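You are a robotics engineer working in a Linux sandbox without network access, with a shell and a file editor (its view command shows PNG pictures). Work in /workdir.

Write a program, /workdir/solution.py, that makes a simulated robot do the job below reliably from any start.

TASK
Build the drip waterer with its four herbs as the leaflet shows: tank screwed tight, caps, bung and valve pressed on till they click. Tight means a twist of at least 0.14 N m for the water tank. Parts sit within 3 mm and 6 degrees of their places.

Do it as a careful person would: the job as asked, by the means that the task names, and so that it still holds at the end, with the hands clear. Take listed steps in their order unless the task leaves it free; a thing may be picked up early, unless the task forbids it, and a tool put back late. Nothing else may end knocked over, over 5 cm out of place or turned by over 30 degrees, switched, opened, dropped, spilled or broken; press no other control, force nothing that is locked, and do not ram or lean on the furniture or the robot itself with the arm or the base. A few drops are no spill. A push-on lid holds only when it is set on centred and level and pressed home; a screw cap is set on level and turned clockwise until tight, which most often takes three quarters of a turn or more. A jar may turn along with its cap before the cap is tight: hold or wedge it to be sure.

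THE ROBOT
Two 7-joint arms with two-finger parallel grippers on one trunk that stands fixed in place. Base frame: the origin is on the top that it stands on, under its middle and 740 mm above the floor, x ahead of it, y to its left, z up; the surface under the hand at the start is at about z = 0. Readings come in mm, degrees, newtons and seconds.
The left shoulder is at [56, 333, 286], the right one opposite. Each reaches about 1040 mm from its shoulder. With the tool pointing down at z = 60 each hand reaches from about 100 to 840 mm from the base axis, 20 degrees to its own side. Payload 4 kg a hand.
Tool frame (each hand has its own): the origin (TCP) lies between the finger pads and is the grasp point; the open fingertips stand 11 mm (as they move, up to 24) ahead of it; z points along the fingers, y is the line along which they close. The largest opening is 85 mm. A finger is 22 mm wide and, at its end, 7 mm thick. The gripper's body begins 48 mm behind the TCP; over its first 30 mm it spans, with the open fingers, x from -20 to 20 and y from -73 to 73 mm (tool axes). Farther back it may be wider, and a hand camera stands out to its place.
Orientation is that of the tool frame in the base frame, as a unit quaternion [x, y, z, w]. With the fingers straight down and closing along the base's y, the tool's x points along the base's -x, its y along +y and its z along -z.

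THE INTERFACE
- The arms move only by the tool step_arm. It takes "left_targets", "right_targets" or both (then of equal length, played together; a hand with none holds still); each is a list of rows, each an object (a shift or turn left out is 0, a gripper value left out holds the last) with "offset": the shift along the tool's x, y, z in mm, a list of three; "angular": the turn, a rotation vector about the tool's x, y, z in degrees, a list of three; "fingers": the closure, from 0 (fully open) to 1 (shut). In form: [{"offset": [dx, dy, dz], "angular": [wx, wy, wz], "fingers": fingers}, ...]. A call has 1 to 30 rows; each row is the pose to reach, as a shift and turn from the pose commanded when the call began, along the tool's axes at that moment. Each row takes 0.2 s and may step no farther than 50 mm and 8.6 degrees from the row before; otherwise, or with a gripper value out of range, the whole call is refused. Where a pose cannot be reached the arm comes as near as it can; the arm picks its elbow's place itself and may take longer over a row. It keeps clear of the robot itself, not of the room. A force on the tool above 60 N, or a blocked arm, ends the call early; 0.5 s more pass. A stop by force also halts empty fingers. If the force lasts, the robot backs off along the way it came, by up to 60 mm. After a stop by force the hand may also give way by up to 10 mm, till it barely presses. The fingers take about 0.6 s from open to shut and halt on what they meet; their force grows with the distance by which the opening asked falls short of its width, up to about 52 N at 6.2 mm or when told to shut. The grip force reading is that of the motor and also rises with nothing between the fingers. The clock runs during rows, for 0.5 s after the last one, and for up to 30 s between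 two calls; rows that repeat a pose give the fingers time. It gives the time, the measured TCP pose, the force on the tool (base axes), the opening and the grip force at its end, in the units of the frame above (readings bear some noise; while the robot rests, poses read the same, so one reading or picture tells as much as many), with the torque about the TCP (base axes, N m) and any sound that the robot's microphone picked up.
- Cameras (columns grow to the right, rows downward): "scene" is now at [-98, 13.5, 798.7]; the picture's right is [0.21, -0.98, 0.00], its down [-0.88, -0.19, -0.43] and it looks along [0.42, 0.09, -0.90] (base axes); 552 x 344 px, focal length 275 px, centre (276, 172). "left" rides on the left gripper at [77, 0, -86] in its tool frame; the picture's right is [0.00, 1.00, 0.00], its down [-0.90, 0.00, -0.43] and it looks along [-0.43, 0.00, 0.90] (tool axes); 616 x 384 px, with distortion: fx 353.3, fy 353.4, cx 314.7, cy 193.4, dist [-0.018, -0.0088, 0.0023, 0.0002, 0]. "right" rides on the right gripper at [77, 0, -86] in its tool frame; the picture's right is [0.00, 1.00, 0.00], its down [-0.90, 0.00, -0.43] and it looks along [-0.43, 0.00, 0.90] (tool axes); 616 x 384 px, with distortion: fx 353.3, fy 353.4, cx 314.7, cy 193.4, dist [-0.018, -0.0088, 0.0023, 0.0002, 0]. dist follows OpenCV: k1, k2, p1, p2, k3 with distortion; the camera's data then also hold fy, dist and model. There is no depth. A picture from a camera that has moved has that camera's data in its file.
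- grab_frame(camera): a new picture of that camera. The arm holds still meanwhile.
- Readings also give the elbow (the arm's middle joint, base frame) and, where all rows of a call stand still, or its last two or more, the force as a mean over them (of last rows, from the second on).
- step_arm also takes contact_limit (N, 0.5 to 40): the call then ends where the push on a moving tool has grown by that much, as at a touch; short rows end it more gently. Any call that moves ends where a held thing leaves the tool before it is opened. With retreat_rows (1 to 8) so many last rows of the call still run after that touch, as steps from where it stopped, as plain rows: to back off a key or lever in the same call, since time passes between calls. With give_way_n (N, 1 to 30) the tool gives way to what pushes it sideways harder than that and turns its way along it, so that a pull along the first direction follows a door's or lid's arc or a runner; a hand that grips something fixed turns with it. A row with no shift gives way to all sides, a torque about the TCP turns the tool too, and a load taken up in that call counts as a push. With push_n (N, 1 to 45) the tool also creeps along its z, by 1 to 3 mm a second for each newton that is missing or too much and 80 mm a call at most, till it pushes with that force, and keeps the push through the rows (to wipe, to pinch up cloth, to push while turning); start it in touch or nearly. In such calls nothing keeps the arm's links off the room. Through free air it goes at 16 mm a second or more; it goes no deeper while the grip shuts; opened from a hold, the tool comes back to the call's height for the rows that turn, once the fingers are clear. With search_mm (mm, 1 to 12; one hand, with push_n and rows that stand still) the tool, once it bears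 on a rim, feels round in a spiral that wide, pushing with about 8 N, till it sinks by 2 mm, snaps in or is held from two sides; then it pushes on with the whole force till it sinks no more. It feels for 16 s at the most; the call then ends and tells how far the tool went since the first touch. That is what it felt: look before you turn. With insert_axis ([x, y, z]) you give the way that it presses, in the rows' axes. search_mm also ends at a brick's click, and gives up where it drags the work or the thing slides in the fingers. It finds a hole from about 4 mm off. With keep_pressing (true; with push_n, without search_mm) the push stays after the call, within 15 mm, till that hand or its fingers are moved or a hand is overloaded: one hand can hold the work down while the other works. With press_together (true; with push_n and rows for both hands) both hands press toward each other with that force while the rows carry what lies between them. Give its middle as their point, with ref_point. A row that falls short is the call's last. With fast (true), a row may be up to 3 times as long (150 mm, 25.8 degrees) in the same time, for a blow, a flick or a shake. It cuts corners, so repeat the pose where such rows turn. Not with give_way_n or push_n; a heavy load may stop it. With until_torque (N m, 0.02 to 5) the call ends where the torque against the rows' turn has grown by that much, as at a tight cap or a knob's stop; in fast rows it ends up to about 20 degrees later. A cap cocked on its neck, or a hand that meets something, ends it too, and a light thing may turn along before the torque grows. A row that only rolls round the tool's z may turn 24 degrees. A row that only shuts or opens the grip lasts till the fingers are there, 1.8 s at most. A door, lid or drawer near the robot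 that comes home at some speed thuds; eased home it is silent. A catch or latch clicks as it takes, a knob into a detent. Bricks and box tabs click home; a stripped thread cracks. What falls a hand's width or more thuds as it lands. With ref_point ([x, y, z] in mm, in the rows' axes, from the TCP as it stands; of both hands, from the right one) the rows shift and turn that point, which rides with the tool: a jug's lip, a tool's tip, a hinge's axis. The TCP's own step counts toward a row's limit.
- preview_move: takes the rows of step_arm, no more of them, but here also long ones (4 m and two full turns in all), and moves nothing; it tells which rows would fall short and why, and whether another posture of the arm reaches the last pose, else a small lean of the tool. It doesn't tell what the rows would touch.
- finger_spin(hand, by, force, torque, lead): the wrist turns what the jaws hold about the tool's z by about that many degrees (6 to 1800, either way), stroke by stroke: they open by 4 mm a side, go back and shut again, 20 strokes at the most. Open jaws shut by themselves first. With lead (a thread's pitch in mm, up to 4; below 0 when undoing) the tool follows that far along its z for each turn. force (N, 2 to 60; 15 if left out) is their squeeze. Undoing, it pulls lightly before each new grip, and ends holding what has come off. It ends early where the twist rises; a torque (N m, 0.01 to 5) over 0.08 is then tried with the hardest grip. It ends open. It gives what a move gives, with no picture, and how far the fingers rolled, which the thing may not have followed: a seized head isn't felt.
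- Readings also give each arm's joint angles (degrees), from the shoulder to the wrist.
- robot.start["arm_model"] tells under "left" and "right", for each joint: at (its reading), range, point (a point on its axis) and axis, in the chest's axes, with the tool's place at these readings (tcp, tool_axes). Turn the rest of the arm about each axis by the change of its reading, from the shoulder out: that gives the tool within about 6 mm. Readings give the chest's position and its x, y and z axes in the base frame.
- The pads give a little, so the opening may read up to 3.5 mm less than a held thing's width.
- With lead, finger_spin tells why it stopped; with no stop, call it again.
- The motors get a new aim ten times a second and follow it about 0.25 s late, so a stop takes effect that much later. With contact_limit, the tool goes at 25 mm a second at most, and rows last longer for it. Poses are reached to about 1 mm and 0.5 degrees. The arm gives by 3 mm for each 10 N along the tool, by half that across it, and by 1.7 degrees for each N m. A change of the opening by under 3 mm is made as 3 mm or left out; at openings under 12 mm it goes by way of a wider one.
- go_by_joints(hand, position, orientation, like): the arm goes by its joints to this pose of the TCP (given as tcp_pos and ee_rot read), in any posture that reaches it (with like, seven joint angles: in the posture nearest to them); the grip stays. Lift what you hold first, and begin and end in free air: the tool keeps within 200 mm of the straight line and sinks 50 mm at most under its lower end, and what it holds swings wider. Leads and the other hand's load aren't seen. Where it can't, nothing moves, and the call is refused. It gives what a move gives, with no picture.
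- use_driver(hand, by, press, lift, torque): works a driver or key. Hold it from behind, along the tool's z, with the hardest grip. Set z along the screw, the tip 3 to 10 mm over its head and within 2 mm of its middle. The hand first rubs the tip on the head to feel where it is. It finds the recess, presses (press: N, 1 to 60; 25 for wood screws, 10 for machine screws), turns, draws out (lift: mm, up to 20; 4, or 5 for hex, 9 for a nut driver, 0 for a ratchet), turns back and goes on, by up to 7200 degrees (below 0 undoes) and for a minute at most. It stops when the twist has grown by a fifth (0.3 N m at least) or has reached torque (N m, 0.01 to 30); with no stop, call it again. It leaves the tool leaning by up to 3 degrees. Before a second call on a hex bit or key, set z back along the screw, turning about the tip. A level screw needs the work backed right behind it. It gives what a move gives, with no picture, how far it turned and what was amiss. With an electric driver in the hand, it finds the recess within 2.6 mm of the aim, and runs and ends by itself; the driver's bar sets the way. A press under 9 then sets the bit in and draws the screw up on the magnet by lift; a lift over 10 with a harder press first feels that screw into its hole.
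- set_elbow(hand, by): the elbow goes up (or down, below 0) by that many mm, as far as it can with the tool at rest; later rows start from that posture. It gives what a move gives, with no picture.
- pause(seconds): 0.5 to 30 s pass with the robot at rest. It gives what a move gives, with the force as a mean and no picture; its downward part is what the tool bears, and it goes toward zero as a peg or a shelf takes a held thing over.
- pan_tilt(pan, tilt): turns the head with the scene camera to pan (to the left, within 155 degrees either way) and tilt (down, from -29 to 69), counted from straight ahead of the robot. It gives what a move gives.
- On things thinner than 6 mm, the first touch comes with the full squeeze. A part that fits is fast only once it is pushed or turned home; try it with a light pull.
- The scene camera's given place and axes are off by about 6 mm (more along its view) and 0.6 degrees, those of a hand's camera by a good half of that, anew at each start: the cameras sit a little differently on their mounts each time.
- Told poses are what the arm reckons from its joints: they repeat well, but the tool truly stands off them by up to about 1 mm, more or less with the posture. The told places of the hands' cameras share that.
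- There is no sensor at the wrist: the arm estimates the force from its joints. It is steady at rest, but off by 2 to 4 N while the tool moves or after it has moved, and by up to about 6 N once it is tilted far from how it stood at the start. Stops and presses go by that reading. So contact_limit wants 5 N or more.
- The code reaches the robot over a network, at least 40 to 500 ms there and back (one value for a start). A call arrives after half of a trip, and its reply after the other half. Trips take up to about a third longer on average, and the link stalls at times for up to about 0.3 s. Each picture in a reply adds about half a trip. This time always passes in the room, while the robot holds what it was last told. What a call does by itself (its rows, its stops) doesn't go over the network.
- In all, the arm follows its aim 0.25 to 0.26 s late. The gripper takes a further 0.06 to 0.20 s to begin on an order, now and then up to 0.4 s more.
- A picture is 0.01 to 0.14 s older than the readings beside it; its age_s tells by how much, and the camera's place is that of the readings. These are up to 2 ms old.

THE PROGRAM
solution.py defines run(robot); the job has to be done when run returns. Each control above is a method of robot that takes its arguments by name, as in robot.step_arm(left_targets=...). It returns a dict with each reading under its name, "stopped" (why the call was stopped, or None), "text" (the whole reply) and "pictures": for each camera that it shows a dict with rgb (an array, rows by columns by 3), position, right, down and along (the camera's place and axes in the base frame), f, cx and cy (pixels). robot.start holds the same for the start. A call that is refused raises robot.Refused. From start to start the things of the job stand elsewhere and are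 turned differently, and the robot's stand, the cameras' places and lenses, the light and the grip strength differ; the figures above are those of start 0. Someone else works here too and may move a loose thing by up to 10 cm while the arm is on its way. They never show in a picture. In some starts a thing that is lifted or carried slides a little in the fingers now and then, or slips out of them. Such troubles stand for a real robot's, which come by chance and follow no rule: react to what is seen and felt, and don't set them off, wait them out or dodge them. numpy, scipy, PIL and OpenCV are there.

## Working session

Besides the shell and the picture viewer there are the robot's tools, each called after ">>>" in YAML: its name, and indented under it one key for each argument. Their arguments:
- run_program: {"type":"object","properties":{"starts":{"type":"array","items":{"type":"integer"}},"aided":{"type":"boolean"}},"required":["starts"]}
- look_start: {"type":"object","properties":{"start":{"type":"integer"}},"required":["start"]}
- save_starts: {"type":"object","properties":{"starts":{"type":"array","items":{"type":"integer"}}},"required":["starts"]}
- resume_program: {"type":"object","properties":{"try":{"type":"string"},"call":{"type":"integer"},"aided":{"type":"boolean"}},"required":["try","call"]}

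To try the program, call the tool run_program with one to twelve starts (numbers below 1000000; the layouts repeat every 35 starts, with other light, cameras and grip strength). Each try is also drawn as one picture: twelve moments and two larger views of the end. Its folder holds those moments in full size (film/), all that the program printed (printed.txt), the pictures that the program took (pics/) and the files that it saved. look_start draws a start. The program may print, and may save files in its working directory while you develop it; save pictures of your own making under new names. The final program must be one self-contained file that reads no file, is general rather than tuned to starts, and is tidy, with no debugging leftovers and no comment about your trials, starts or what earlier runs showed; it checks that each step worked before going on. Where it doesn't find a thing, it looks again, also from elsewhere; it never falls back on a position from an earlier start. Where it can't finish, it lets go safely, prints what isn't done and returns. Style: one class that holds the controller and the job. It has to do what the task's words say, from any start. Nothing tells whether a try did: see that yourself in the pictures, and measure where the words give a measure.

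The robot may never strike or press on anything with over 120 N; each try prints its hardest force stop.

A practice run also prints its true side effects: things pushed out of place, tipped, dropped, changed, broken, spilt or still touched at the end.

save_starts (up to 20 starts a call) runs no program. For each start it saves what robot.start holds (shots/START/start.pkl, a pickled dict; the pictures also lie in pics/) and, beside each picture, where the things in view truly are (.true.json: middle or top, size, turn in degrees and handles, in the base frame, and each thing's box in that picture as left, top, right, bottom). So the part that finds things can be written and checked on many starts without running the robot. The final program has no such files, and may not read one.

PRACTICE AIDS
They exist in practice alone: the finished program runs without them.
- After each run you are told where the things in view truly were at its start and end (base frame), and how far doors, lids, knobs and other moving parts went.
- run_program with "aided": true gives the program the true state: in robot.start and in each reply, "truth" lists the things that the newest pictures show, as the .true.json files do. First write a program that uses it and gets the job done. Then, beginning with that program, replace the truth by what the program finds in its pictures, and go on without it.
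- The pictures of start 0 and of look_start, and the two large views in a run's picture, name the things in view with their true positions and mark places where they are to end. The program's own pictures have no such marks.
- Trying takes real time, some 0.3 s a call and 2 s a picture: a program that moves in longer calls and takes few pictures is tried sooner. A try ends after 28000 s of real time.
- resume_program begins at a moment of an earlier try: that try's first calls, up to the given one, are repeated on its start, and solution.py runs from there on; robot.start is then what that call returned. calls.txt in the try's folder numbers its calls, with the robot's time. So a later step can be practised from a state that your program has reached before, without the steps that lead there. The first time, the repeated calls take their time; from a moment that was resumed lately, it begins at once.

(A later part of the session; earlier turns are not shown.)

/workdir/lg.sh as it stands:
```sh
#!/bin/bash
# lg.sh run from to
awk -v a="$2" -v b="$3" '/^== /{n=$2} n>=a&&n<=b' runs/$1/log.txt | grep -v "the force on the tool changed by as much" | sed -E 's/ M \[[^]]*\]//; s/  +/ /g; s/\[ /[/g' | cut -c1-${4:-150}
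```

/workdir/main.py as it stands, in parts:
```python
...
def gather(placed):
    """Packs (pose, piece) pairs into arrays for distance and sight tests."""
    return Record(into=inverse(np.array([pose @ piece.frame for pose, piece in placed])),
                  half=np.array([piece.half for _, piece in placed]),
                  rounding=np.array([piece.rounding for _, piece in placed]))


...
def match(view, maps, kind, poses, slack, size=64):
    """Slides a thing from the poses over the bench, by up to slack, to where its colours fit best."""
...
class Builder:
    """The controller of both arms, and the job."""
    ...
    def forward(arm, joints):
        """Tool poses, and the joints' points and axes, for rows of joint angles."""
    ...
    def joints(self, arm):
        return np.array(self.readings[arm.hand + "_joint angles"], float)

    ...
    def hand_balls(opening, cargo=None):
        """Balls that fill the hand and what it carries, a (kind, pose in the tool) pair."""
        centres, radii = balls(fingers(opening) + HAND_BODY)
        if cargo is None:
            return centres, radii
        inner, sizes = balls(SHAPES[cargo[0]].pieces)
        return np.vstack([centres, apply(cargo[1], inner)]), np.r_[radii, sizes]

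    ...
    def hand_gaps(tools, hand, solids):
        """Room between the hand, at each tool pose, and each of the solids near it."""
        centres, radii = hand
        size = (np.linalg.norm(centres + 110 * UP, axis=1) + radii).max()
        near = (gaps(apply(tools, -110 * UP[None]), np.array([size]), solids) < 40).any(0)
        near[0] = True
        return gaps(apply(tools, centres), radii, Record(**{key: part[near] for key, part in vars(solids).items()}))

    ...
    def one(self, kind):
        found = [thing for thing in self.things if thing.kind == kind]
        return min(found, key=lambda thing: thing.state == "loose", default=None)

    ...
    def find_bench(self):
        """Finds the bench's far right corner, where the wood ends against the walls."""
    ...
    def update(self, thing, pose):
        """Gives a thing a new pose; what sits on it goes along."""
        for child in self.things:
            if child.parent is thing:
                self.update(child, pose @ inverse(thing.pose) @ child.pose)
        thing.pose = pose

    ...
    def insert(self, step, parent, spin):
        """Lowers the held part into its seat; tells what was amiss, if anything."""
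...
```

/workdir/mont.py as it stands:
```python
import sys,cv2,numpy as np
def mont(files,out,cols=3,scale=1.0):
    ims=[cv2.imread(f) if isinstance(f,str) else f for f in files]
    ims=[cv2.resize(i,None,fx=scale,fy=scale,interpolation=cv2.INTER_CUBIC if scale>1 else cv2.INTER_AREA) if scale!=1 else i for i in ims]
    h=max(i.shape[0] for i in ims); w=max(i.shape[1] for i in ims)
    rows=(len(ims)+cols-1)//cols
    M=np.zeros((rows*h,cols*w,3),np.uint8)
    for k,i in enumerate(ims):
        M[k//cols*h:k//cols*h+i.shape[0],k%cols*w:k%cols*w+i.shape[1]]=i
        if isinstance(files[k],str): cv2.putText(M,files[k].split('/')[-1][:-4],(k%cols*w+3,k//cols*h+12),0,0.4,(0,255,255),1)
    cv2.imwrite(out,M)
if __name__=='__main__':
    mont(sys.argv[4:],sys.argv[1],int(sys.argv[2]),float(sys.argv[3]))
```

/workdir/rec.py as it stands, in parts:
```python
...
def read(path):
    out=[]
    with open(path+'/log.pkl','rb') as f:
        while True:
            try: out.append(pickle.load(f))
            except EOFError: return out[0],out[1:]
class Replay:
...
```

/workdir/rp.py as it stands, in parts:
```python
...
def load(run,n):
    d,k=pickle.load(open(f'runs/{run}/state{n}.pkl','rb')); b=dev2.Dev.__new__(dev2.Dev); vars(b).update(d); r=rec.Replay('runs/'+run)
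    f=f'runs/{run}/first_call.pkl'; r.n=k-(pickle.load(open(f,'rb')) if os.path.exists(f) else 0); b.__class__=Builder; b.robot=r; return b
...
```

```bash
cd /workdir && cat rec.py; cat rp.py; tail -30 runs/035_start20/calls.txt | cut -c1-220; ls runs/035_start20 runs/035_start20/pics | head -60 | tr '\n' ' '
```

```text
"""records all calls and replies for offline replay"""
import pickle, time
class Rec:
    def __init__(s,robot,verbose=False):
        s._r=robot; s.start=robot.start; s.Refused=robot.Refused; s._f=open('log.pkl','wb'); pickle.dump(robot.start,s._f); s.n=0; s.verbose=verbose
    def __getattr__(s,name):
        def call(**k):
            s.n+=1
            try: r=getattr(s._r,name)(**k)
            except s.Refused as e:
                pickle.dump((name,k,str(e)),s._f); s._f.flush(); print('   REFUSED',name,str(e)[:200]); raise
            pickle.dump((name,k,r),s._f); s._f.flush(); s.last=r
            std=('left joints','right joints','time_s','left_','right_','chest','head')
            if name!='grab_frame':
                for l in r['text'].split('\n'):
                    if l and not l.startswith(std): print(f'   [{s.n}]',l[:260])
            return r
        return call
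def read(path):
    out=[]
    with open(path+'/log.pkl','rb') as f:
        while True:
            try: out.append(pickle.load(f))
            except EOFError: return out[0],out[1:]
class Replay:
    class Refused(Exception): pass
    class End(BaseException): pass
    def __init__(s,path): s.start,s.L=read(path); s.n=0
    def __getattr__(s,name):
        def call(**k):
            if s.n>=len(s.L) or s.L[s.n][0]!=name: raise s.End(f'{s.n} {name}')
            r=s.L[s.n][2]; s.n+=1
            if isinstance(r,str): raise s.Refused(r)
            return r
        return call
"""replays a logged run from a saved state, offline"""
from vt import *
import dev2, os, sys
def load(run,n):
    d,k=pickle.load(open(f'runs/{run}/state{n}.pkl','rb')); b=dev2.Dev.__new__(dev2.Dev); vars(b).update(d); r=rec.Replay('runs/'+run)
    f=f'runs/{run}/first_call.pkl'; r.n=k-(pickle.load(open(f,'rb')) if os.path.exists(f) else 0); b.__class__=Builder; b.robot=r; return b
def goal_of(b,n): s=STEPS[n]; return shift(z=s.drop)@b.one(s.parent).pose@s.seat
def show(b,view,out='tmp/a.png'):
    cv2.imwrite(out,draw(view,[(t.kind,t.pose) for t in b.of_state('loose')],b.solids(view.arm,b.of_state('loose'),seeing=True),crop=False,size=(1232,768)))
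125 203.4 s go_by_joints
126 204.6 s go_by_joints
127 206.5 s go_by_joints
128 207.8 s go_by_joints
129 212.9 s go_by_joints
130 216.6 s go_by_joints
131 220.2 s go_by_joints
132 220.3 s grab_frame
133 224.0 s go_by_joints
134 225.4 s go_by_joints
135 226.8 s go_by_joints
136 228.2 s go_by_joints
137 229.7 s go_by_joints
138 231.1 s go_by_joints
139 232.6 s go_by_joints
140 234.1 s go_by_joints
141 234.3 s grab_frame
142 239.7 s go_by_joints
143 241.2 s go_by_joints
144 241.3 s grab_frame
145 244.6 s go_by_joints
146 246.4 s go_by_joints
147 248.2 s go_by_joints
148 249.9 s go_by_joints
149 251.5 s go_by_joints
150 252.9 s go_by_joints
151 254.4 s go_by_joints
152 254.6 s grab_frame
153 258.2 s go_by_joints
154 260.6 s go_by_joints
runs/035_start20: calls.txt film film.png fits.pkl log.pkl log.txt pics printed.txt solution.py  runs/035_start20/pics: 000_left.json 000_left.png 000_right.json 000_right.png 000_scene.json 000_scene.png 002_scene.json 002_scene.png 004_scene.json 004_scene.png 006_scene.json 006_scene.png 018_left.json 018_left.png 023_left.json 023_left.png 028_left.json 028_left.png 032_left.json 032_left.png 037_left.json 037_left.png 043_left.json 043_left.png 049_left.json 049_left.png 054_left.json 054_left.png 060_left.json 060_left.png 069_left.json 069_left.png 075_left.json 075_left.png 080_left.json 080_left.png 086_left.json 086_left.png 091_left.json 091_left.png 096_left.json 096_left.png 101_left.json 101_left.png 106_left.json 106_left.png 118_left.json 118_left.png 
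```

View /workdir/runs/035_start20/film.png

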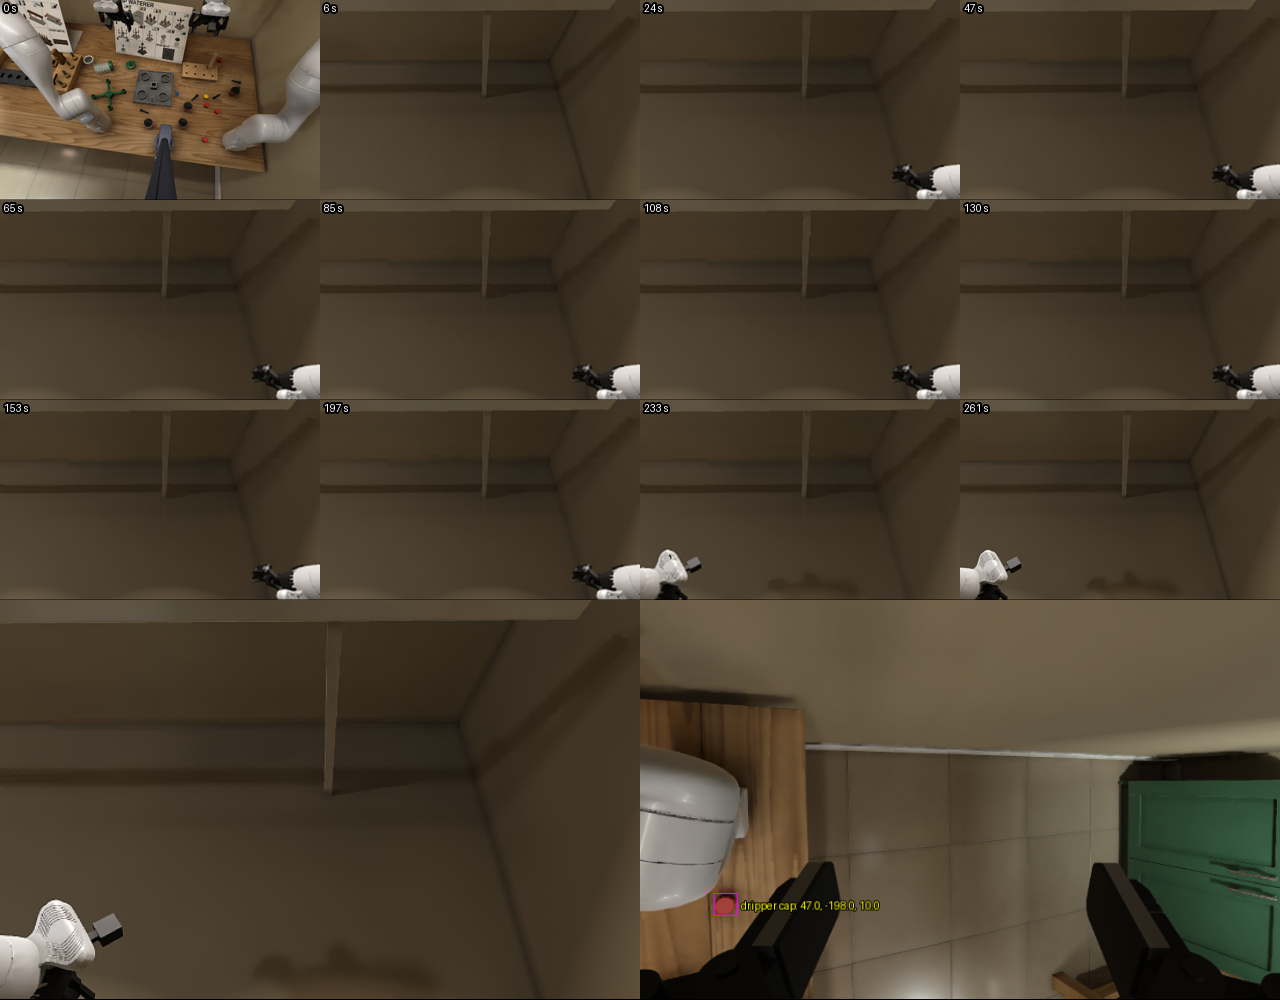

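```bash
cd /workdir && cat > t70.py <<'E'
from vt import *
import rec, sys
run=sys.argv[1]
r=rec.Replay('runs/'+run); b=Builder(r); b.find_bench(); print('bench',b.one('bench').pose[:3,3])
st,L=rec.read('runs/'+run)
for n in range(int(sys.argv[2]),int(sys.argv[3])):
    name,k,rep=L[n]
    if name=='go_by_joints':
        h=k['hand']; arm=b.arms[h]; q=np.array(rep[h+'_joint angles']); T,P,A=b.forward(arm,q[None]); Tw,Pw,_=b.forward(arm,np.array([k['like']]))
        print(n+1,h,'q',q.round(),'like',np.round(k['like']),'elbow',P[0,3].round(),'wrist',P[0,5].round(),'tcp',T[0,:3,3].round(),rep['stopped'])
E
python3 t70.py 035_start20 140 154; grep -h "^things" runs/03[45]*/log.txt | sed 's/.*bench//' | tr '\n' ' '
```

```text
bench [ 730. -475.    0.]
142 right q [ 32.  78. -94.  64.  71.  52.  45.] like [ 32.  78. -93.  64.  71.  52.  45.] elbow [ 416. -125.  379.] wrist [377. 182. 435.] tcp [308. 400. 226.] None
143 right q [ 33.  82. -96.  67.  58.  50.  44.] like [ 33.  81. -95.  67.  57.  49.  45.] elbow [ 415. -113.  351.] wrist [356. 191. 405.] tcp [208. 397. 228.] None
145 right q [  24.   81. -104.   72.   50.   67.   47.] like [  24.   83. -106.   72.   53.   69.   46.] elbow [ 445. -175.  356.] wrist [403. 124. 445.] tcp [214. 276. 254.] None
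146 right q [  14.   82. -113.   78.   44.   86.   50.] like [  16.   84. -116.   78.   47.   88.   47.] elbow [ 466. -240.  352.] wrist [441.  43. 486.] tcp [226. 140. 286.] None
147 right q [   5.   83. -123.   83.   40.  105.   52.] like [   7.   85. -127.   83.   42.  107.   49.] elbow [ 477. -307.  343.] wrist [468. -50. 523.] tcp [252.  -8. 306.] None
148 right q [   1.   68. -132.   89.   26.  104.   68.] like [   2.   69. -134.   89.   28.  105.   66.] elbow [ 448. -339.  450.] wrist [ 366. -111.  650.] tcp [171. -79. 411.] None
149 right q [  -1.   55. -144.   95.   15.  105.   80.] like [  -1.   55. -144.   95.   15.  105.   80.] elbow [ 403. -352.  530.] wrist [ 235. -170.  723.] tcp [  80. -169.  455.] None
150 right q [  -1.   42. -155.  102.    3.  105.   91.] like [  -3.   42. -154.  102.    3.  105.   93.] elbow [ 340. -354.  600.] wrist [  91. -224.  742.] tcp [   4. -265.  448.] None
151 right q [  -1.   28. -163.  108.   -9.  104.  104.] like [  -6.   28. -165.  108.  -10.  105.  107.] elbow [ 257. -351.  657.] wrist [ -40. -265.  710.] tcp [ -41. -357.  414.] None
153 right q [ -21.   32. -154.   97.  -23.  109.  128.] like [  15.   50. -164.   87.    1.   93.   96.] elbow [ 257. -424.  646.] wrist [  60. -209.  763.] tcp [ -67. -330.  508.] stopped (right hand): the arm was blocked (forearm on something outside); the commanded pose is now the measured one
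154 right q [ -17.   33. -152.   95.  -22.  108.  129.] like [  -4.   52. -151.   83.   -8.   96.  137.] elbow [ 270. -411.  642.] wrist [  70. -203.  768.] tcp [ -66. -325.  518.] stopped (right hand): the arm was blocked (forearm on something outside); the commanded pose is now the measured one
 [ 278.3 -277.8]  [ 253.3 -284.2]  [ 266.5 -279.7]  [ 260.5 -287.2]  [ 245.1 -288.5]  [ 271.  -274.1]  [ 268.8 -276.8]  [ 269.1 -280.6]  [ 260.7 -288. ]  [ 268.5 -268.3]  [ 261.5 -279. ]  [ 278.8 -277. ]  [ 257.9 -258. ]  [ 263.7 -287.5]  [ 255.1 -286.5]  [ 279.5 -277.6]  [ 259.4 -288.9]  [ 268.7 -276.4]  [ 260.7 -286.6] 
```

```bash
cd /workdir && cat > t71.py <<'E'
import rec, glob, pickle, numpy as np, os, sys
out=[]
for run in sorted(glob.glob('runs/03[2-5]_*')):
    if not os.path.exists(run+'/log.pkl'): continue
    with open(run+'/log.pkl','rb') as f:
        st=pickle.load(f); last=dict(st); n=0
        while True:
            try: name,k,rep=pickle.load(f)
            except EOFError: break
            n+=1
            if name=='go_by_joints':
                h=k['hand']
                if isinstance(rep,str): out.append((run,n,h,np.array(last[h+'_joint angles']),np.array(k['like']),None,rep,0)); continue
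                out.append((run,n,h,np.array(last[h+'_joint angles']),np.array(k['like']),np.array(rep[h+'_joint angles']),rep['stopped'],rep['time_s']-last['time_s']))
            if not isinstance(rep,str): last.update({a:b for a,b in rep.items() if a!='pictures'})
pickle.dump((out,st['arm_model']),open('tmp/joints.pkl','wb'))
E
python3 t71.py; cat > t72.py <<'E'
import pickle, numpy as np
np.set_printoptions(precision=0,suppress=True,linewidth=220)
out,model=pickle.load(open('tmp/joints.pkl','rb')); print(len(out), model['right']['range'])
dev=np.array([np.abs(o[4]-o[5]).max() if o[5] is not None else 999 for o in out])
print(np.histogram(dev,[0,1,2,4,6,8,12,16,24,40,80,400,1000])[0])
for o,d in zip(out,dev):
    if d>16: print(o[0][5:],o[1],o[2][0],o[3],o[4],o[5],(o[6] or '')[:60],round(o[7],1))
E
python3 t72.py
```

```text
9373 [[-175.0, 175.0], [-126.0, 126.0], [-175.0, 175.0], [2.0, 145.0], [-175.0, 175.0], [-117.0, 117.0], [-175.0, 175.0]]
[3462 2462 2428  830  117   55   10    3    1    0    0    5]
034_start38 618 r [-128.  -17.  -74.   86.  -22.  101.    5.] [ -99.    2. -100.   89.   -2.  103.   43.] None it found no way there; nothing moved 0
034_start44 379 r [ 20.  30. -23.  89. 112. -21.  93.] [ 19.  40. -39.  84.  95.   4.  90.] None it found no way there; nothing moved 0
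034_start44 382 r [ 20.  40. -38.  84.  96.   3.  88.] [ 21.  49. -54.  79.  76.  28.  88.] None it found no way there; nothing moved 0
034_start44 410 r [  8.  32. -36.  88. -71.  18.  76.] [  5.  40. -53.  85. -94.  -5.  71.] None it found no way there; nothing moved 0
034_start44 411 r [  8.  32. -36.  88. -71.  18.  76.] [  5.  40. -53.  85. -94.  -5.  71.] None it found no way there; nothing moved 0
035_start10 293 r [-126.   72.  -98.  106.  -32.   28.  107.] [-133.   79.  -99.  105.    2.   47.   93.] [-134.   69.  -89.  105.  -17.   49.  110.]  2.1
035_start13 187 r [   8.   64. -110.  107.  -45.   -8.   67.] [   9.   64. -114.  110.  -72.  -30.   67.] [   4.   51. -102.  110.  -65.  -13.   51.]  2.0
035_start20 153 r [  -1.   28. -163.  108.   -9.  104.  104.] [  15.   50. -164.   87.    1.   93.   96.] [ -21.   32. -154.   97.  -23.  109.  128.] stopped (right hand): the arm was blocked (forearm on someth 3.8
035_start20 154 r [ -21.   32. -154.   97.  -23.  109.  128.] [  -4.   52. -151.   83.   -8.   96.  137.] [ -17.   33. -152.   95.  -22.  108.  129.] stopped (right hand): the arm was blocked (forearm on someth 2.4
```

```bash
cd /workdir && cat > t72.py <<'E'
import pickle, numpy as np
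from vt import *
import rec
np.set_printoptions(precision=0,suppress=True,linewidth=220)
out,model=pickle.load(open('tmp/joints.pkl','rb'))
b=Builder(rec.Replay('runs/035_start20'))
R=[]
for p,o in zip(out,out[1:]):
    if o[5] is not None and p[0]==o[0] and p[1]==o[1]-1 and p[2]==o[2]:
        R.append((np.abs(o[5]-o[3]).max(),o[7],o))
d=np.array([r[0] for r in R]); t=np.array([r[1] for r in R]); runs=np.array([r[2][0] for r in R])
c=np.polyfit(d,t,1); res=t-np.polyval(c,d)
for u in set(runs): res[runs==u]-=np.median(res[runs==u])
print(len(R),c*100,np.histogram(res,[-3,-1,-.5,0,.3,.6,1,1.5,2,3,50])[0])
for r,e in zip(R,res):
    if e>0.9:
        o=r[2]; arm=b.arms[o[2]]; T=b.forward(arm,np.array([o[3],o[5]]))[0]; print(o[0][5:],o[1],o[2][0],o[3],o[4],T[0,:3,3],T[1,:3,3],'%.1f'%e)
arm=b.arms['right']; q=np.linspace([-1,28,-163,108,-9,104,104],[15,50,-164,87,1,93,96],5); T,P,_=b.forward(arm,q); print(T[:,:3,3],P[:,5],P[:,3])
print(b.hand_gaps(T,b.hand_balls(85),gather([(np.eye(4),p) for p in arm.column])))
E
python3 t72.py
```

```text
7105 [  4. 109.] [   0    0 3540 2745  136  679    3    1    0    1]
032_start8 165 r [-120.   68. -100.  101.   74.   66.  -16.] [-120.   71.  -90.  115.  102.   61.   42.] [ 285. -822.  215.] [ 262. -842.  139.] 1.0
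033_start19 343 l [  6.  40. -21.  84.  -6.  82.   5.] [ 17.  48. -34.  69.   8.  78.  20.] [399. 122. 184.] [450. -14. 175.] 0.9
033_start8 21 r [-59.  24. -77.  67.  26.  97.  -8.] [-76.  34. -92.  72.  25.  93.  38.] [ 481. -424.  455.] [ 469. -456.  435.] 1.0
034_start38 619 r [-128.  -17.  -74.   86.  -22.  101.    5.] [-114.   -8.  -87.   88.  -12.  102.   24.] [ 341. -436.  424.] [ 325. -360.  412.] 1.9
035_start10 115 r [-72.  54. -91.  22.  50.  95.  37.] [-87.  44. -58.  33.  39.  94.  -7.] [ 519. -840.  469.] [ 297. -937.  429.] 0.9
035_start10 294 r [-134.   69.  -89.  105.  -17.   49.  110.] [-139.   75.  -91.  103.    3.   62.  102.] [ 343. -664.  378.] [ 269. -640.  299.] 3.4
035_start20 154 r [ -21.   32. -154.   97.  -23.  109.  128.] [  -4.   52. -151.   83.   -8.   96.  137.] [ -67. -330.  508.] [ -66. -325.  518.] 1.3
[[ -41. -358.  412.]
 [ -57. -341.  448.]
 [ -66. -326.  493.]
 [ -65. -310.  545.]
 [ -52. -290.  601.]] [[ -43. -265.  708.]
 [   3. -269.  743.]
 [  56. -266.  771.]
 [ 115. -254.  791.]
 [ 178. -234.  801.]] [[ 256. -351.  658.]
 [ 291. -336.  638.]
 [ 324. -316.  614.]
 [ 352. -292.  587.]
 [ 375. -264.  558.]]
[[171.  60.]
 [199.  87.]
 [237. 125.]
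 [282. 170.]
 [329. 217.]]
```

```bash
cd /workdir && cat > t72.py <<'E'
import pickle, numpy as np
np.set_printoptions(precision=1,suppress=True,linewidth=220)
out,model=pickle.load(open('tmp/joints.pkl','rb'))
out=[o for o in out if o[5] is not None and not o[6]]
lim=np.array(model['right']['range']); like=np.array([o[4] for o in out]); got=np.array([o[5] for o in out]); prev=np.array([o[3] for o in out])
spare=np.minimum(like-lim[:,0],lim[:,1]-like); dev=np.abs(like-got).max(1)
for j in range(7):
    print('j',j+1,end=': ')
    for a,b in ((0,6),(6,10),(10,15),(15,20),(20,30),(30,50)):
        m=(spare[:,j]>=a)&(spare[:,j]<b)
        if m.any(): print(f'{a}-{b}: n{m.sum()} {np.median(dev[m]):.1f}/{dev[m].max():.0f}',end=' | ')
    print()
step=np.abs(like-prev).max(1)
for a,b in ((0,5),(5,10),(10,20),(20,30),(30,40),(40,50),(50,80)):
    m=(step>=a)&(step<b); print(a,b,m.sum(),np.percentile(dev[m],[50,90,99,100]))
for k in np.argsort(-dev)[:16]: print(prev[k].round(),like[k].round(),(got[k]-like[k]).round())
E
python3 t72.py
```

```text
j 1: 6-10: n1 0.4/0 | 15-20: n1 1.3/1 | 20-30: n5 1.8/4 | 30-50: n95 2.8/18 | 
j 2: 30-50: n246 3.5/18 | 
j 3: 10-15: n2 3.4/5 | 20-30: n8 3.6/10 | 30-50: n73 1.9/10 | 
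j 4: 0-6: n9 3.3/5 | 6-10: n43 2.9/5 | 10-15: n158 2.6/7 | 15-20: n320 2.0/7 | 20-30: n954 1.7/11 | 30-50: n3475 1.4/18 | 
j 5: 10-15: n5 0.6/2 | 15-20: n13 1.1/3 | 20-30: n69 1.0/5 | 30-50: n293 1.1/10 | 
j 6: 0-6: n12 2.8/8 | 6-10: n57 1.3/6 | 10-15: n208 1.6/8 | 15-20: n485 1.6/10 | 20-30: n1914 1.7/10 | 30-50: n4039 1.3/14 | 
j 7: 6-10: n3 3.1/4 | 10-15: n4 0.7/4 | 15-20: n9 0.7/3 | 20-30: n48 0.9/10 | 30-50: n464 1.3/14 | 
0 5 31 [1.6 3.9 4.5 4.5]
5 10 1789 [1.3 3.6 5.5 7.9]
10 20 5293 [ 1.4  4.2  7.8 14.5]
20 30 1523 [ 1.5  4.3  7.3 17.2]
30 40 437 [ 1.6  4.4  6.5 18.3]
40 50 185 [1.7 4.3 6.3 8. ]
50 80 106 [2.2 4.3 5.3 6.8]
[-126.   72.  -98.  106.  -32.   28.  107.] [-133.   79.  -99.  105.    2.   47.   93.] [ -1. -10.  11.   0. -18.   2.  17.]
[   8.   64. -110.  107.  -45.   -8.   67.] [   9.   64. -114.  110.  -72.  -30.   67.] [ -6. -13.  12.  -0.   7.  17. -16.]
[-48.   6. -50.  81.   4.  66.  86.] [-32.  -1. -34.  71.   3.  64.  87.] [-15.   0. -14.  -0.   0.   0.   0.]
[ 10.  -7.  15.  60.  -1.  66. 122.] [ 21.   2.  31.  68.  -3.  74. 109.] [-14.   0. -14.  -0.   1.  -0.  -1.]
[46. 11.  6. 76. -9. 81. 51.] [57. -3. 21. 88. -8. 82. 54.] [-14.   0. -14.  -0.  -1.   0.   1.]
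[  20.   -6.   22.   72.    1.   70. -131.] [  32.   -2.   35.   82.    2.   76. -130.] [-14.   1. -13.  -0.  -1.   0.   0.]
[ 8. -8. 13. 58. -1. 66. 69.] [18. -1. 28. 66. -2. 72. 48.] [-13.   0. -13.  -0.  -0.  -0.  -0.]
[  2.  -5.   1.  25.   1.  75. 135.] [ 12.   1.  19.  38.  -1.  77. 125.] [-12.   0. -13.  -0.   1.  -0.  -1.]
[  2.  -5.   1.  25.   2.  75. 135.] [ 11.   1.  18.  38.  -0.  77. 125.] [-12.   0. -13.  -0.   0.  -0.   0.]
[ 23.   7.  50.  78. -24.  73.  93.] [ 14.  -0.  32.  69. -16.  68.  92.] [13. -0. 13.  0.  0.  0.  0.]
[-117.   72. -104.  108.  -47.    4.  107.] [-125.   76. -102.  106.  -19.   25.   96.] [ -1.  -4.   4.  -0. -13.   3.  11.]
[ 21.  -6.  22.  72.   3.  71. -26.] [ 31.  -1.  32.  83.   4.  77. -40.] [-12.   0. -12.  -0.  -0.   0.  -0.]
[ -21.   -6.  -20.   72.    4.   56. -113.] [ -31.   -1.  -31.   83.    8.   55. -102.] [12. -0. 11.  0.  1. -0. -1.]
[-15.  -5. -15.  71.   7.  57.  77.] [-26.  -0. -27.  82.   9.  56.  71.] [12. -0. 11.  0.  0. -0. -0.]
[ 14.  -3.  -3. 109.  82. -10. -41.] [  1.  -0. -14. 113.  73.   0. -34.] [11. -0. 11.  0.  2. -0. -2.]
[-61.   3. -30. 122. -16.  60.  50.] [-82.  -3. -28. 121. -10.  66.  34.] [11.  0. 11.  0.  0.  0. -1.]
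```

```bash
cd /workdir && for r in runs/035_start{41,44,37,10,13,15,18,21}; do echo "-- $r"; ./lg.sh $(basename $r) 0 0 125 | grep -E "left|pressed|heard|snap|held bung|sits|picked" | grep -v "pick left"| cut -c1-110; done | head -90; cat pf.py
```

```text
-- runs/035_start41
 picked False o 85.0 tilt 24
 picked True o 24.1 tilt 15
 [147] fit_held bung sup 0.98 n 95 ch [-0.6 -0. -0.1 -0. 0.3 0. ] at [274.1 -390.7 61.5] err [0.1 0.3 0.5] (-1
 [147] held bung slide [-0.6 -0. -0.1 -0. 0.3 0. ] err [0.1 0.3 0.5] 1
 left 5.2 | t 280.0 right [272.1, -389.3, 62.2] F [1.1, 1.8, -2.7] o 24.1
 pushed, left 4.2 | t 282.0 right [272.1, -389.3, 61.2] F [-0.3, 2.7, 11.0] o 24.1
 [152] heard: snap
 pressed 20 | t 286.0 right [272.1, -389.2, 57.4] F [-0.1, 2.0, 16.4] o 24.1
 [156] sits bung sup 0.98 n 94 ch [0.6 0. 1.3 -1.4 1.1 0. ] at [274.7 -389.8 32.3] err [0.7 0.2 1.3] (-123.0, 
-- runs/035_start44
 picked True o 24.0 tilt 30
 [164] fit_held bung sup 0.95 n 91 ch [-0.6 0.1 -0.2 0. 0.6 -0. ] at [207.7 136.9 61.3] err [-0.3 0.9 0.3] (-1
 [164] held bung slide [-0.7 0.1 -0.2 0. 0.6 -0. ] err [-0.3 0.9 0.3] 0
 left 7.8 | t 283.9 right [213.2, 138.6, 63.8] F [-0.4, -0.5, -1.1] o 23.6
 pushed, left 6.2 | t 285.7 right [213.5, 138.5, 62.2] F [-0.7, -4.4, 11.7] o 23.6
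 pressed 20 | t 289.6 right [213.2, 138.7, 61.2] F [-1.0, -6.3, 19.0] o 23.6
 [170] heard: snap
 pressed 27 | t 291.4 right [213.1, 138.8, 57.7] F [-1.2, -8.1, 23.3] o 23.6
 [174] sits bung sup 0.96 n 97 ch [0.4 0.1 -0.1 -1.6 3.5 0. ] at [209.6 137.5 30.9] err [-0.4 0.5 -0.1] (-14.0
-- runs/035_start37
 picked False o 85.0 tilt 9
 picked True o 24.0 tilt 0
 [177] fit_held bung sup 0.97 n 101 ch [0.4 0. 0.1 -0. 0.1 -0. ] at [230.5 51.2 61.3] err [-0.5 0.2 0.3] (-71.
 [177] held bung slide [0.4 0. 0.1 -0. 0.1 -0. ] err [-0.5 0.2 0.3] 0
 left 6.3 | t 334.9 right [231.3, 49.2, 60.8] F [0.4, 0.9, -2.4] o 24.0
 pushed, left 4.8 | t 336.9 right [231.3, 49.3, 59.3] F [-1.5, -2.4, 11.9] o 24.0
 pressed 20 | t 340.8 right [231.4, 49.3, 58.3] F [-2.2, -3.8, 19.4] o 24.0
 [183] heard: snap
 pressed 27 | t 342.8 right [231.4, 49.5, 54.0] F [-3.7, -7.1, 26.7] o 24.0
 [187] sits bung sup 0.96 n 104 ch [0.4 0.7 1.8 -4.4 -0.2 0. ] at [231.3 51. 32.8] err [0.3 1. 1.8] (-71.0, 1)
-- runs/035_start10
 picked False o 85.0 tilt 24
 picked True o 24.1 tilt 30
 [148] fit_held bung sup 1.00 n 53 ch [-0.7 0.1 -0.1 -0. 0.5 0. ] at [158.1 -410.5 61.5] err [0.1 -0.5 0.5] (2
 [148] held bung slide [-0.8 0.1 -0.1 -0. 0.5 0. ] err [0.1 -0.5 0.5] 0
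 left 6.8 | t 303.8 right [160.7, -415.7, 62.5] F [0.1, 0.6, -1.2] o 24.1
 pushed, left 5.6 | t 305.9 right [160.4, -415.5, 61.3] F [-2.1, 0.2, 12.4] o 24.1
 pressed 20 | t 310.2 right [160.4, -415.9, 60.6] F [-2.7, 0.4, 19.2] o 24.1
 [154] heard: snap
 pressed 27 | t 312.2 right [160.3, -415.8, 56.3] F [-1.8, 1.4, 21.4] o 24.1
 [158] sits bung sup 0.84 n 101 ch [0.6 -0.4 0.6 3.2 1. 0. ] at [160.5 -413.3 31.6] err [0.5 -1.3 0.6] (28.0, 
-- runs/035_start13
 picked True o 24.1 tilt 0
 [130] fit_held bung sup 0.94 n 100 ch [-0.3 0.1 -0.1 0. 0.2 -0. ] at [250.9 58.4 61. ] err [-0.1 0.4 -0. ] (3
 [130] held bung slide [-0.3 0.1 -0.1 0. 0.2 -0. ] err [-0.1 0.4 -0. ] 0
 left 7.6 | t 244.0 right [251.6, 57.6, 61.8] F [-1.5, 1.7, 1.0] o 24.1
 pushed, left 6.6 | t 246.0 right [251.7, 58.0, 60.8] F [-2.4, -0.8, 12.5] o 24.1
 pressed 20 | t 249.9 right [251.6, 57.9, 59.5] F [-2.3, -3.4, 20.2] o 24.1
 pressed 27 | t 251.8 right [251.6, 57.9, 55.9] F [-2.2, -4.9, 22.7] o 24.1
 [137] heard: snap
 pressed 34 | t 253.8 right [251.7, 57.9, 53.9] F [-3.0, -7.9, 34.9] o 24.1
 [141] sits bung sup 1.00 n 90 ch [0.2 -1. 1.5 2.1 -0.4 0. ] at [251.6 56.9 32.5] err [-0.4 -1.1 1.5] (31.0, 0
-- runs/035_start15
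 picked False o 85.0 tilt 18
 picked True o 23.7 tilt 0
 [165] fit_held bung sup 0.97 n 88 ch [-0.3 0. -0.1 0. 0.4 -0. ] at [231.3 124.1 61.2] err [0.3 0.1 0.2] (-28.
 [165] held bung slide [-0.3 0. -0.1 0. 0.4 -0. ] err [0.3 0.1 0.2] 0
 left 6.6 | t 294.9 left [231.7, 124.3, 60.6] F [0.5, 2.2, -2.1] o 23.7
 pushed, left 5.3 | t 296.7 left [231.6, 124.4, 59.3] F [0.4, 5.0, 10.8] o 23.7
 pressed 20 | t 300.2 left [231.6, 124.4, 58.0] F [-0.1, 5.5, 18.5] o 23.7
 [171] heard: snap
 pressed 27 | t 302.0 left [231.7, 124.4, 53.9] F [-1.8, 6.6, 22.9] o 23.7
 eased | t 303.8 left [231.7, 124.4, 53.5] F [-0.4, 3.7, 6.1] o 23.7
 [175] sits bung sup 0.99 n 89 ch [0.2 -0.9 1.1 1.6 0.8 0. ] at [231.5 123.6 32.1] err [0.5 -0.4 1.1] (-28.0, 
-- runs/035_start18
 [8] left hand out of reach, approached as far as the arm can: row 2 (row 2: joint 6 at its end (1 is at the s
 picked False o 85.0 tilt 44
 picked True o 24.0 tilt 15
 [182] fit_held bung sup 0.99 n 88 ch [-0.4 0.1 0. 0. 0.3 0. ] at [230.3 -350.9 60.4] err [0.3 -0.9 -0.6] (-36
 [182] held bung slide [-0.5 0.1 0. 0. 0.3 0. ] err [0.3 -0.9 -0.6] 0
 left 4.6 | t 324.8 right [229.2, -350.5, 60.7] F [-0.5, 1.4, -6.4] o 23.5
 pushed, left 3.7 | t 326.7 right [229.2, -350.4, 59.8] F [-1.2, 2.3, 12.0] o 23.5
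 pressed 20 | t 330.4 right [229.0, -350.3, 57.1] F [-1.5, 2.0, 15.4] o 23.5
 [188] heard: snap
 pressed 27 | t 332.3 right [228.9, -350.4, 55.3] F [-2.2, 2.6, 29.2] o 23.5
 [192] sits bung sup 0.97 n 99 ch [0.5 0.1 -0. -0.6 2.9 0. ] at [232. -350.2 31. ] err [1. -0.2 -0. ] (-36.0, 
-- runs/035_start21
 picked False o 85.0 tilt 9
 picked True o 23.5 tilt 0
 [161] fit_held bung sup 0.93 n 90 ch [0.1 -0. 0.1 0. 0.1 -0. ] at [231. 149.6 61.1] err [0. -0.4 0.1] (114.0,
 [161] held bung slide [0.1 -0. 0.1 0. 0.1 -0. ] err [0. -0.4 0.1] 0
 left 6.8 | t 269.8 right [231.5, 149.8, 61.0] F [-1.4, 0.9, -1.0] o 23.5
 pushed, left 5.1 | t 271.5 right [231.6, 149.6, 59.3] F [-2.4, -3.9, 11.8] o 23.5
 pressed 20 | t 275.1 right [231.6, 149.6, 58.1] F [-2.9, -6.9, 19.7] o 23.5
 [167] heard: snap
 pressed 27 | t 276.9 right [231.5, 149.8, 53.9] F [-4.8, -9.2, 24.4] o 23.5
 [171] sits bung sup 0.97 n 100 ch [0.6 -0.5 1. 1.8 1.1 0. ] at [231.6 149.6 32. ] err [0.6 -0.4 1. ] (114.0, 
"""pf.py run[:n,n] ... : draws the logged fits (by picture number or kind) into tmp/a.png"""
from vt import *
import sys
ims=[]
for a in sys.argv[1:]:
    run,sel=a.split(':'); sel=sel.split(',')
    for r in fits('runs/'+run):
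        if (str(r.n) in sel or r.kind in sel or f'{r.n}{r.kind}' in sel or f'{r.who}.{r.kind}' in sel) and not (r.who=='fit_held' and r.spread[0]>1):
            ims.append(label(draw(r.view,[(r.kind,r.fit.pose)],r.solids,size=(300,230),pad=22),f'{run[4:]} {r.n} {r.who[:4]} {r.fit.support:.2f}'))
mont(ims[:20],'tmp/a.png',min(5,len(ims)))
```

```bash
cd /workdir && cat vt.py | head -50; ls runs/035_start22/pics/*.png | tail -12; sed -n 112,165p runs/035_start22/calls.txt | tr '\n' ';'
```

```text
from main import *
import main, pickle, lib0
from mont import mont
np.set_printoptions(precision=2,suppress=True,linewidth=200)
def mkview(p,mount=np.eye(4),gain=None):
    cam=np.eye(4); cam[:3,:3]=Rotation.from_matrix(np.c_[p['right'],p['down'],p['along']]).as_matrix(); cam[:3,3]=p['position']
    rgb=cv2.GaussianBlur(p['rgb'].astype(np.float32),(0,0),0.6)
    return Record(camera=cam@mount,told=cam,rgb=rgb,logs=np.log(rgb+8),focal=np.array([p['f'],p.get('fy',p['f'])]),centre=np.array([p['cx'],p['cy']]),distortion=np.array(p.get('dist',np.zeros(5)),float))
def handsolids(v,w): 
    tool=v.told@inverse(CAMERA); return gather([(tool,f) for f in fingers(w)])
def draw(v,items,solids,crop=True,size=(600,440),pad=14):
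    U=[];N=[]
    for kind,pose in items:
        P,n,c=outline(v,kind,pose,solids)
        if len(P): U.append(project(v,apply(pose,P))); N.append(n)
    if not U: U=[np.array([[0,0],[615,383.]])]; N=[np.zeros((2,2))]
    U=np.vstack(U); N=np.vstack(N); H,W=v.rgb.shape[:2]
    lo=np.clip(U.min(0)-pad,0,[W-16,H-14]).astype(int); hi=np.clip(U.max(0)+pad,lo+10,[W,H]).astype(int)
    if not crop: lo=np.array([0,0]); hi=np.array([W,H])
    sc=min(size[0]/(hi-lo)[0],size[1]/(hi-lo)[1])
    im=cv2.resize(np.ascontiguousarray(v.rgb[lo[1]:hi[1],lo[0]:hi[0],::-1]),None,fx=sc,fy=sc,interpolation=cv2.INTER_CUBIC); im=(255*(im.clip(0,255)/255.)**0.65).astype('uint8')
    for u,n in zip(U,N):
        a=(u-lo+0.5)*sc-0.5; cv2.line(im,tuple(a.round().astype(int).tolist()),tuple((a+n*(3 if crop else 0)).round().astype(int).tolist()),(255,255,0),1)
    return im
import rec
def fits(d):
    st,L=rec.read(d); out=[]
    with open(d+'/fits.pkl','rb') as f:
        while True:
            try: r=pickle.load(f)
            except EOFError: return out
            r.view=mkview(L[r.n-1][2]['pictures'][r.hand]); r.view.camera=r.camera; r.run=d; out.append(r)
def label(im,t): cv2.putText(im,t,(3,14),0,0.45,(0,255,255),1); return im
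runs/035_start22/pics/110_right.png
runs/035_start22/pics/119_right.png
runs/035_start22/pics/124_right.png
runs/035_start22/pics/135_right.png
runs/035_start22/pics/139_right.png
runs/035_start22/pics/153_right.png
runs/035_start22/pics/165_right.png
runs/035_start22/pics/179_right.png
runs/035_start22/pics/185_right.png
runs/035_start22/pics/191_right.png
runs/035_start22/pics/193_right.png
runs/035_start22/pics/196_right.png
112 189.4 s go_by_joints;113 190.8 s go_by_joints;114 190.9 s grab_frame;115 195.3 s step_arm;116 198.9 s step_arm;117 200.8 s step_arm;118 202.8 s step_arm;119 204.4 s go_by_joints;120 205.9 s go_by_joints;121 207.4 s go_by_joints;122 209.0 s go_by_joints;123 210.5 s go_by_joints;124 212.0 s go_by_joints;125 213.6 s go_by_joints;126 213.8 s grab_frame;127 215.9 s step_arm;128 217.5 s step_arm;129 219.4 s step_arm;130 221.2 s step_arm;131 223.1 s step_arm;132 225.0 s step_arm;133 226.8 s step_arm;134 228.7 s step_arm;135 230.1 s step_arm;136 232.0 s step_arm;137 232.2 s grab_frame;138 233.8 s step_arm;139 235.4 s step_arm;140 237.3 s step_arm;141 239.1 s step_arm;142 241.0 s step_arm;143 242.9 s step_arm;144 244.8 s step_arm;145 246.6 s step_arm;146 248.5 s step_arm;147 250.9 s go_by_joints;148 252.6 s step_arm;149 252.7 s grab_frame;150 254.4 s step_arm;151 258.1 s step_arm;152 259.5 s step_arm;153 261.7 s step_arm;154 263.3 s go_by_joints;155 263.4 s grab_frame;156 265.7 s step_arm;157 267.8 s go_by_joints;158 269.2 s go_by_joints;159 270.6 s go_by_joints;160 270.8 s grab_frame;161 275.0 s go_by_joints;162 275.2 s grab_frame;163 282.8 s go_by_joints;164 283.0 s grab_frame;
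```

```bash
cd /workdir && python3 - <<'E'
import rec, cv2, numpy as np
from mont import mont
st,L=rec.read('runs/035_start22')
ims=[]
for n in (126,137,149,155,160,164):
    p=L[n-1][2]['pictures']['right']['rgb']; ims.append((255*(p[:,:,::-1]/255.)**0.7).astype('uint8'))
mont(ims,'tmp/a.png',2)
for n in list(range(127,157)):
    name,k,r=L[n-1]
    print(n,name,{a:b for a,b in k.items() if 'targets' not in a and a not in('like','position','orientation','insert_axis','hand')},r['right_tcp_pos'],r['right_wrist_force'],r['right_moment'],r['right_opening'],r.get('heard'),(r['stopped'] or '')[:30])
E
```

```text
127 step_arm {} [233.6, -347.4, 71.3] [1.0, -0.1, 3.4] [-0.02, 0.02, 0.04] 23.5 None 
128 step_arm {'contact_limit': 6} [233.3, -347.0, 64.1] [0.8, -1.1, 0.4] [0.04, 0.16, 0.04] 23.5 None stopped in row 5 (right hand):
129 step_arm {'push_n': 12} [233.3, -347.0, 63.7] [-0.7, -1.2, 11.7] [0.04, 0.15, 0.04] 23.5 None 
130 step_arm {'push_n': 12} [233.3, -347.0, 63.6] [-0.6, -1.1, 11.7] [0.0, 0.16, 0.04] 23.5 None 
131 step_arm {'push_n': 20} [233.4, -347.2, 62.7] [-1.5, -1.4, 21.3] [0.01, 0.22, -0.04] 23.5 None 
132 step_arm {'push_n': 27} [233.2, -346.8, 61.4] [-2.6, -1.4, 27.7] [-0.02, 0.25, 0.0] 23.5 None 
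133 step_arm {'push_n': 34} [233.2, -346.8, 61.4] [-3.2, -1.6, 33.8] [-0.03, 0.26, 0.0] 23.5 None 
134 step_arm {'push_n': 6} [233.2, -346.8, 61.3] [-0.1, -1.2, 6.0] [-0.03, 0.18, -0.01] 23.5 None 
135 step_arm {} [233.4, -347.2, 60.4] [0.1, -0.6, 3.1] [0.13, 0.12, 0.0] 39.1 None 
136 step_arm {} [233.2, -346.5, 120.5] [1.8, 0.5, 1.2] [-0.09, 0.16, 0.17] 39.1 None Traceback (most recent call last):
  File "<stdin>", line 10, in <module>
KeyError: 'right_tcp_pos'
```

View /workdir/tmp/a.png

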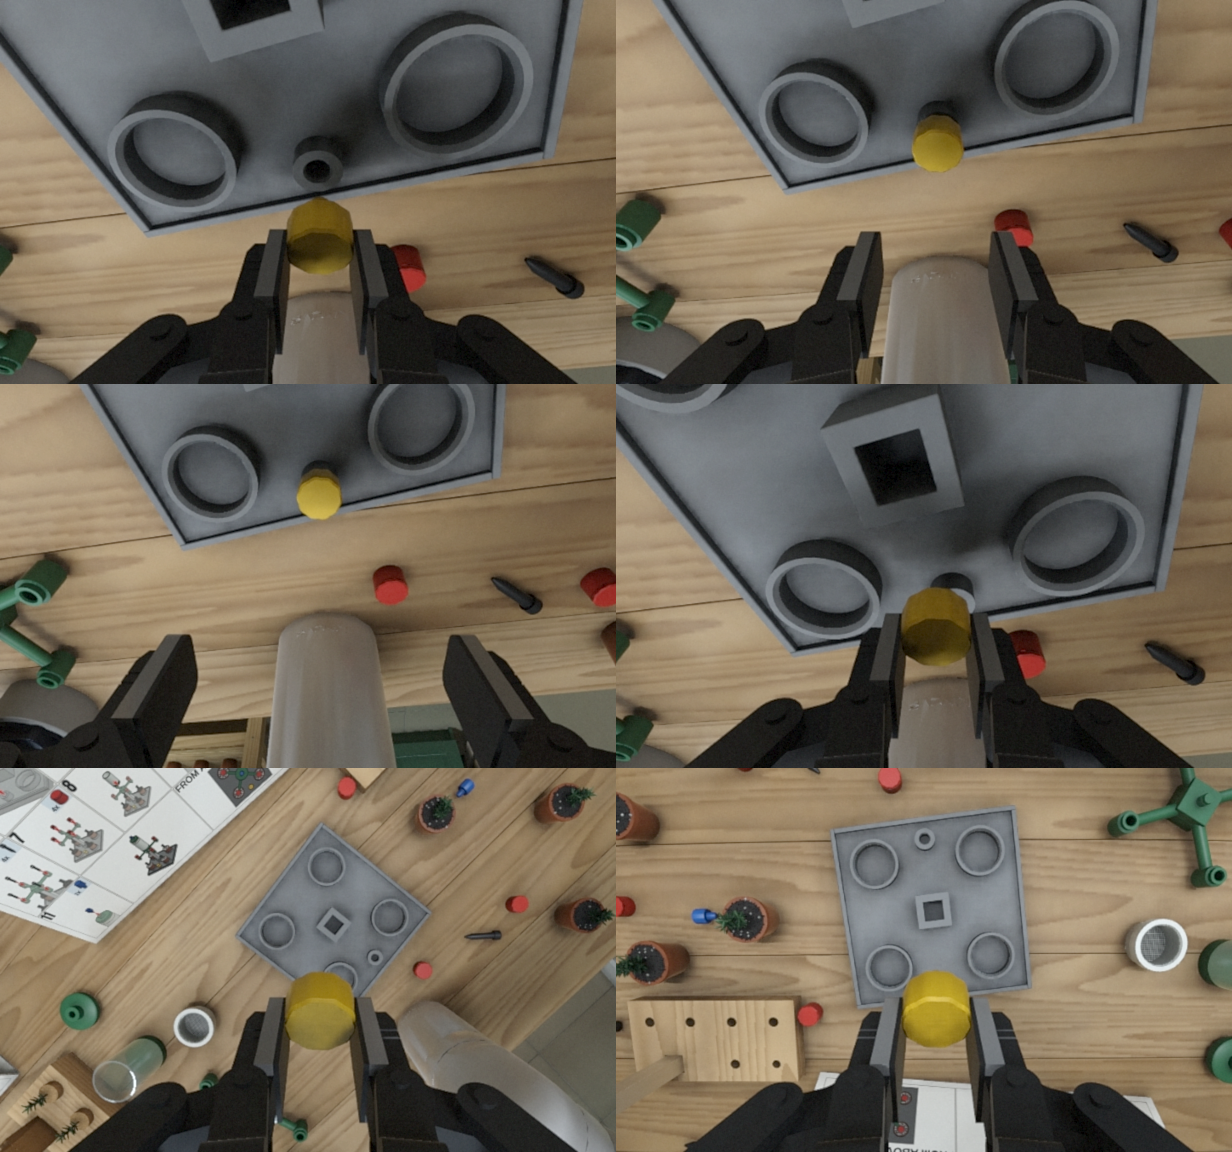

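```bash
cd /workdir && python3 - <<'E'
import glob,re,collections
R=collections.defaultdict(list)
for f in sorted(glob.glob('runs/0[23]*/log.txt')):
    kind=None; seq=[]
    for l in open(f):
        m=re.match(r'== (\d+) (\w+)',l)
        if m: kind=m.group(2); seq=[]
        m=re.match(r'\s+pressed (\d+)',l)
        if m: seq.append(int(m.group(1)))
        if 'heard:' in l and 'snap' in l: seq.append('s')
        if l.strip().startswith('eased'):
            R[kind].append((f.split('/')[1][:3]+'_'+f.split('start')[1].split('/')[0],tuple(seq))); seq=[]
for k,v in R.items():
    print(k,collections.Counter(s for _,s in v))
print([x for x in R['bung'] if len(x[1])>3 or 's' not in x[1]])
E
python3 - <<'E'
import sys; sys.path.insert(0,'/workdir')
import rec
st,L=rec.read('/workdir/runs/035_start22')
for n in list(range(138,157)):
    name,k,r=L[n-1]
    if name!='grab_frame': print(n,name,{a:b for a,b in k.items() if 'targets' not in a and a not in('like','position','orientation','insert_axis','hand')},r['right_tcp_pos'],r['right_wrist_force'],r['right_moment'],r['right_opening'],r.get('heard'),(r['stopped'] or '')[:30])
E
```

```text
bung Counter({(20, 's', 27): 17, (20, 27, 's', 34): 6, ('s', 20): 3, (20, 27, 34): 2, (25, 35, 's', 45): 1, (20, 27, 34, 's'): 1, (25, 35, 45, 45): 1})
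cap Counter({('s', 20): 38, (20, 's', 27): 37, (20, 27, 's', 34): 8, (20, 27, 34): 5, ('s', 25): 3, (25, 35, 45, 45): 1, (25, 's', 35): 1})
valve Counter({('s', 20): 7, (20, 27, 34): 5, (20, 's', 27): 3, ('s',): 2, (25, 35, 45, 45): 2, (20, 27, 's', 34): 2, ('s', 25): 2, (20, 27, 34, 's'): 1})
[('021_0', (20, 27, 34)), ('021_0', (25, 35, 's', 45)), ('021_2', (20, 27, 's', 34)), ('031_19', (20, 27, 's', 34)), ('033_19', (20, 27, 's', 34)), ('034_19', (20, 27, 's', 34)), ('034_36', (20, 27, 's', 34)), ('034_38', (20, 27, 34, 's')), ('035_13', (20, 27, 's', 34)), ('035_22', (20, 27, 34)), ('035_22', (25, 35, 45, 45))]
138 step_arm {} [231.4, -346.7, 81.4] [0.9, 0.7, 2.6] [-0.2, 0.16, 0.03] 0.0 None 
139 step_arm {'contact_limit': 6} [232.0, -346.7, 73.5] [0.9, 0.8, 2.9] [-0.19, 0.18, 0.12] 0.0 None stopped in row 5 (right hand):
140 step_arm {'push_n': 12} [231.9, -346.7, 73.3] [-0.4, 0.3, 11.7] [-0.21, 0.19, 0.11] 0.0 None 
141 step_arm {'push_n': 25} [232.6, -346.9, 72.9] [0.1, -0.2, 24.1] [-0.24, 0.14, 0.14] 0.0 None 
142 step_arm {'push_n': 35} [234.6, -346.7, 72.1] [3.0, 0.1, 34.9] [-0.12, 0.08, 0.1] 0.0 None 
143 step_arm {'push_n': 45} [234.8, -346.3, 71.7] [2.9, 0.3, 44.0] [-0.18, -0.02, 0.13] 0.0 None 
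144 step_arm {'push_n': 45} [234.8, -346.4, 71.6] [3.2, 0.5, 44.3] [-0.2, 0.02, 0.12] 0.0 None 
145 step_arm {'push_n': 6} [232.3, -347.0, 72.6] [2.0, -0.5, 8.2] [-0.06, 0.29, 0.1] 0.0 None 
146 step_arm {} [233.0, -346.7, 119.3] [0.8, 0.3, 0.9] [0.02, 0.08, 0.05] 0.0 None 
147 go_by_joints {} [232.3, -346.4, 151.6] [0.8, 0.7, 1.9] [-0.19, 0.23, -0.06] 0.0 None 
148 step_arm {} [232.4, -346.3, 151.4] [0.9, 0.7, 1.9] [-0.17, 0.25, -0.08] 84.7 None 
150 step_arm {} [232.6, -347.2, 131.8] [1.2, 0.8, 3.3] [-0.25, 0.21, 0.02] 39.1 None 
151 step_arm {'contact_limit': 8} [232.4, -346.4, 55.9] [2.2, -1.4, 3.3] [0.0, 0.37, 0.01] 39.1 None 
152 step_arm {} [232.4, -346.8, 56.1] [2.3, -4.3, 3.9] [-0.07, 0.36, 0.01] 23.5 None 
153 step_arm {} [233.0, -346.7, 152.3] [1.0, -0.1, 2.2] [-0.14, 0.24, 0.09] 23.5 None 
154 go_by_joints {} [232.3, -346.0, 85.9] [0.0, -1.5, 3.1] [0.09, -0.08, -0.06] 23.5 None 
156 step_arm {} [232.1, -347.2, 146.6] [0.9, -1.0, 1.7] [0.1, 0.07, -0.07] 23.5 None 
```

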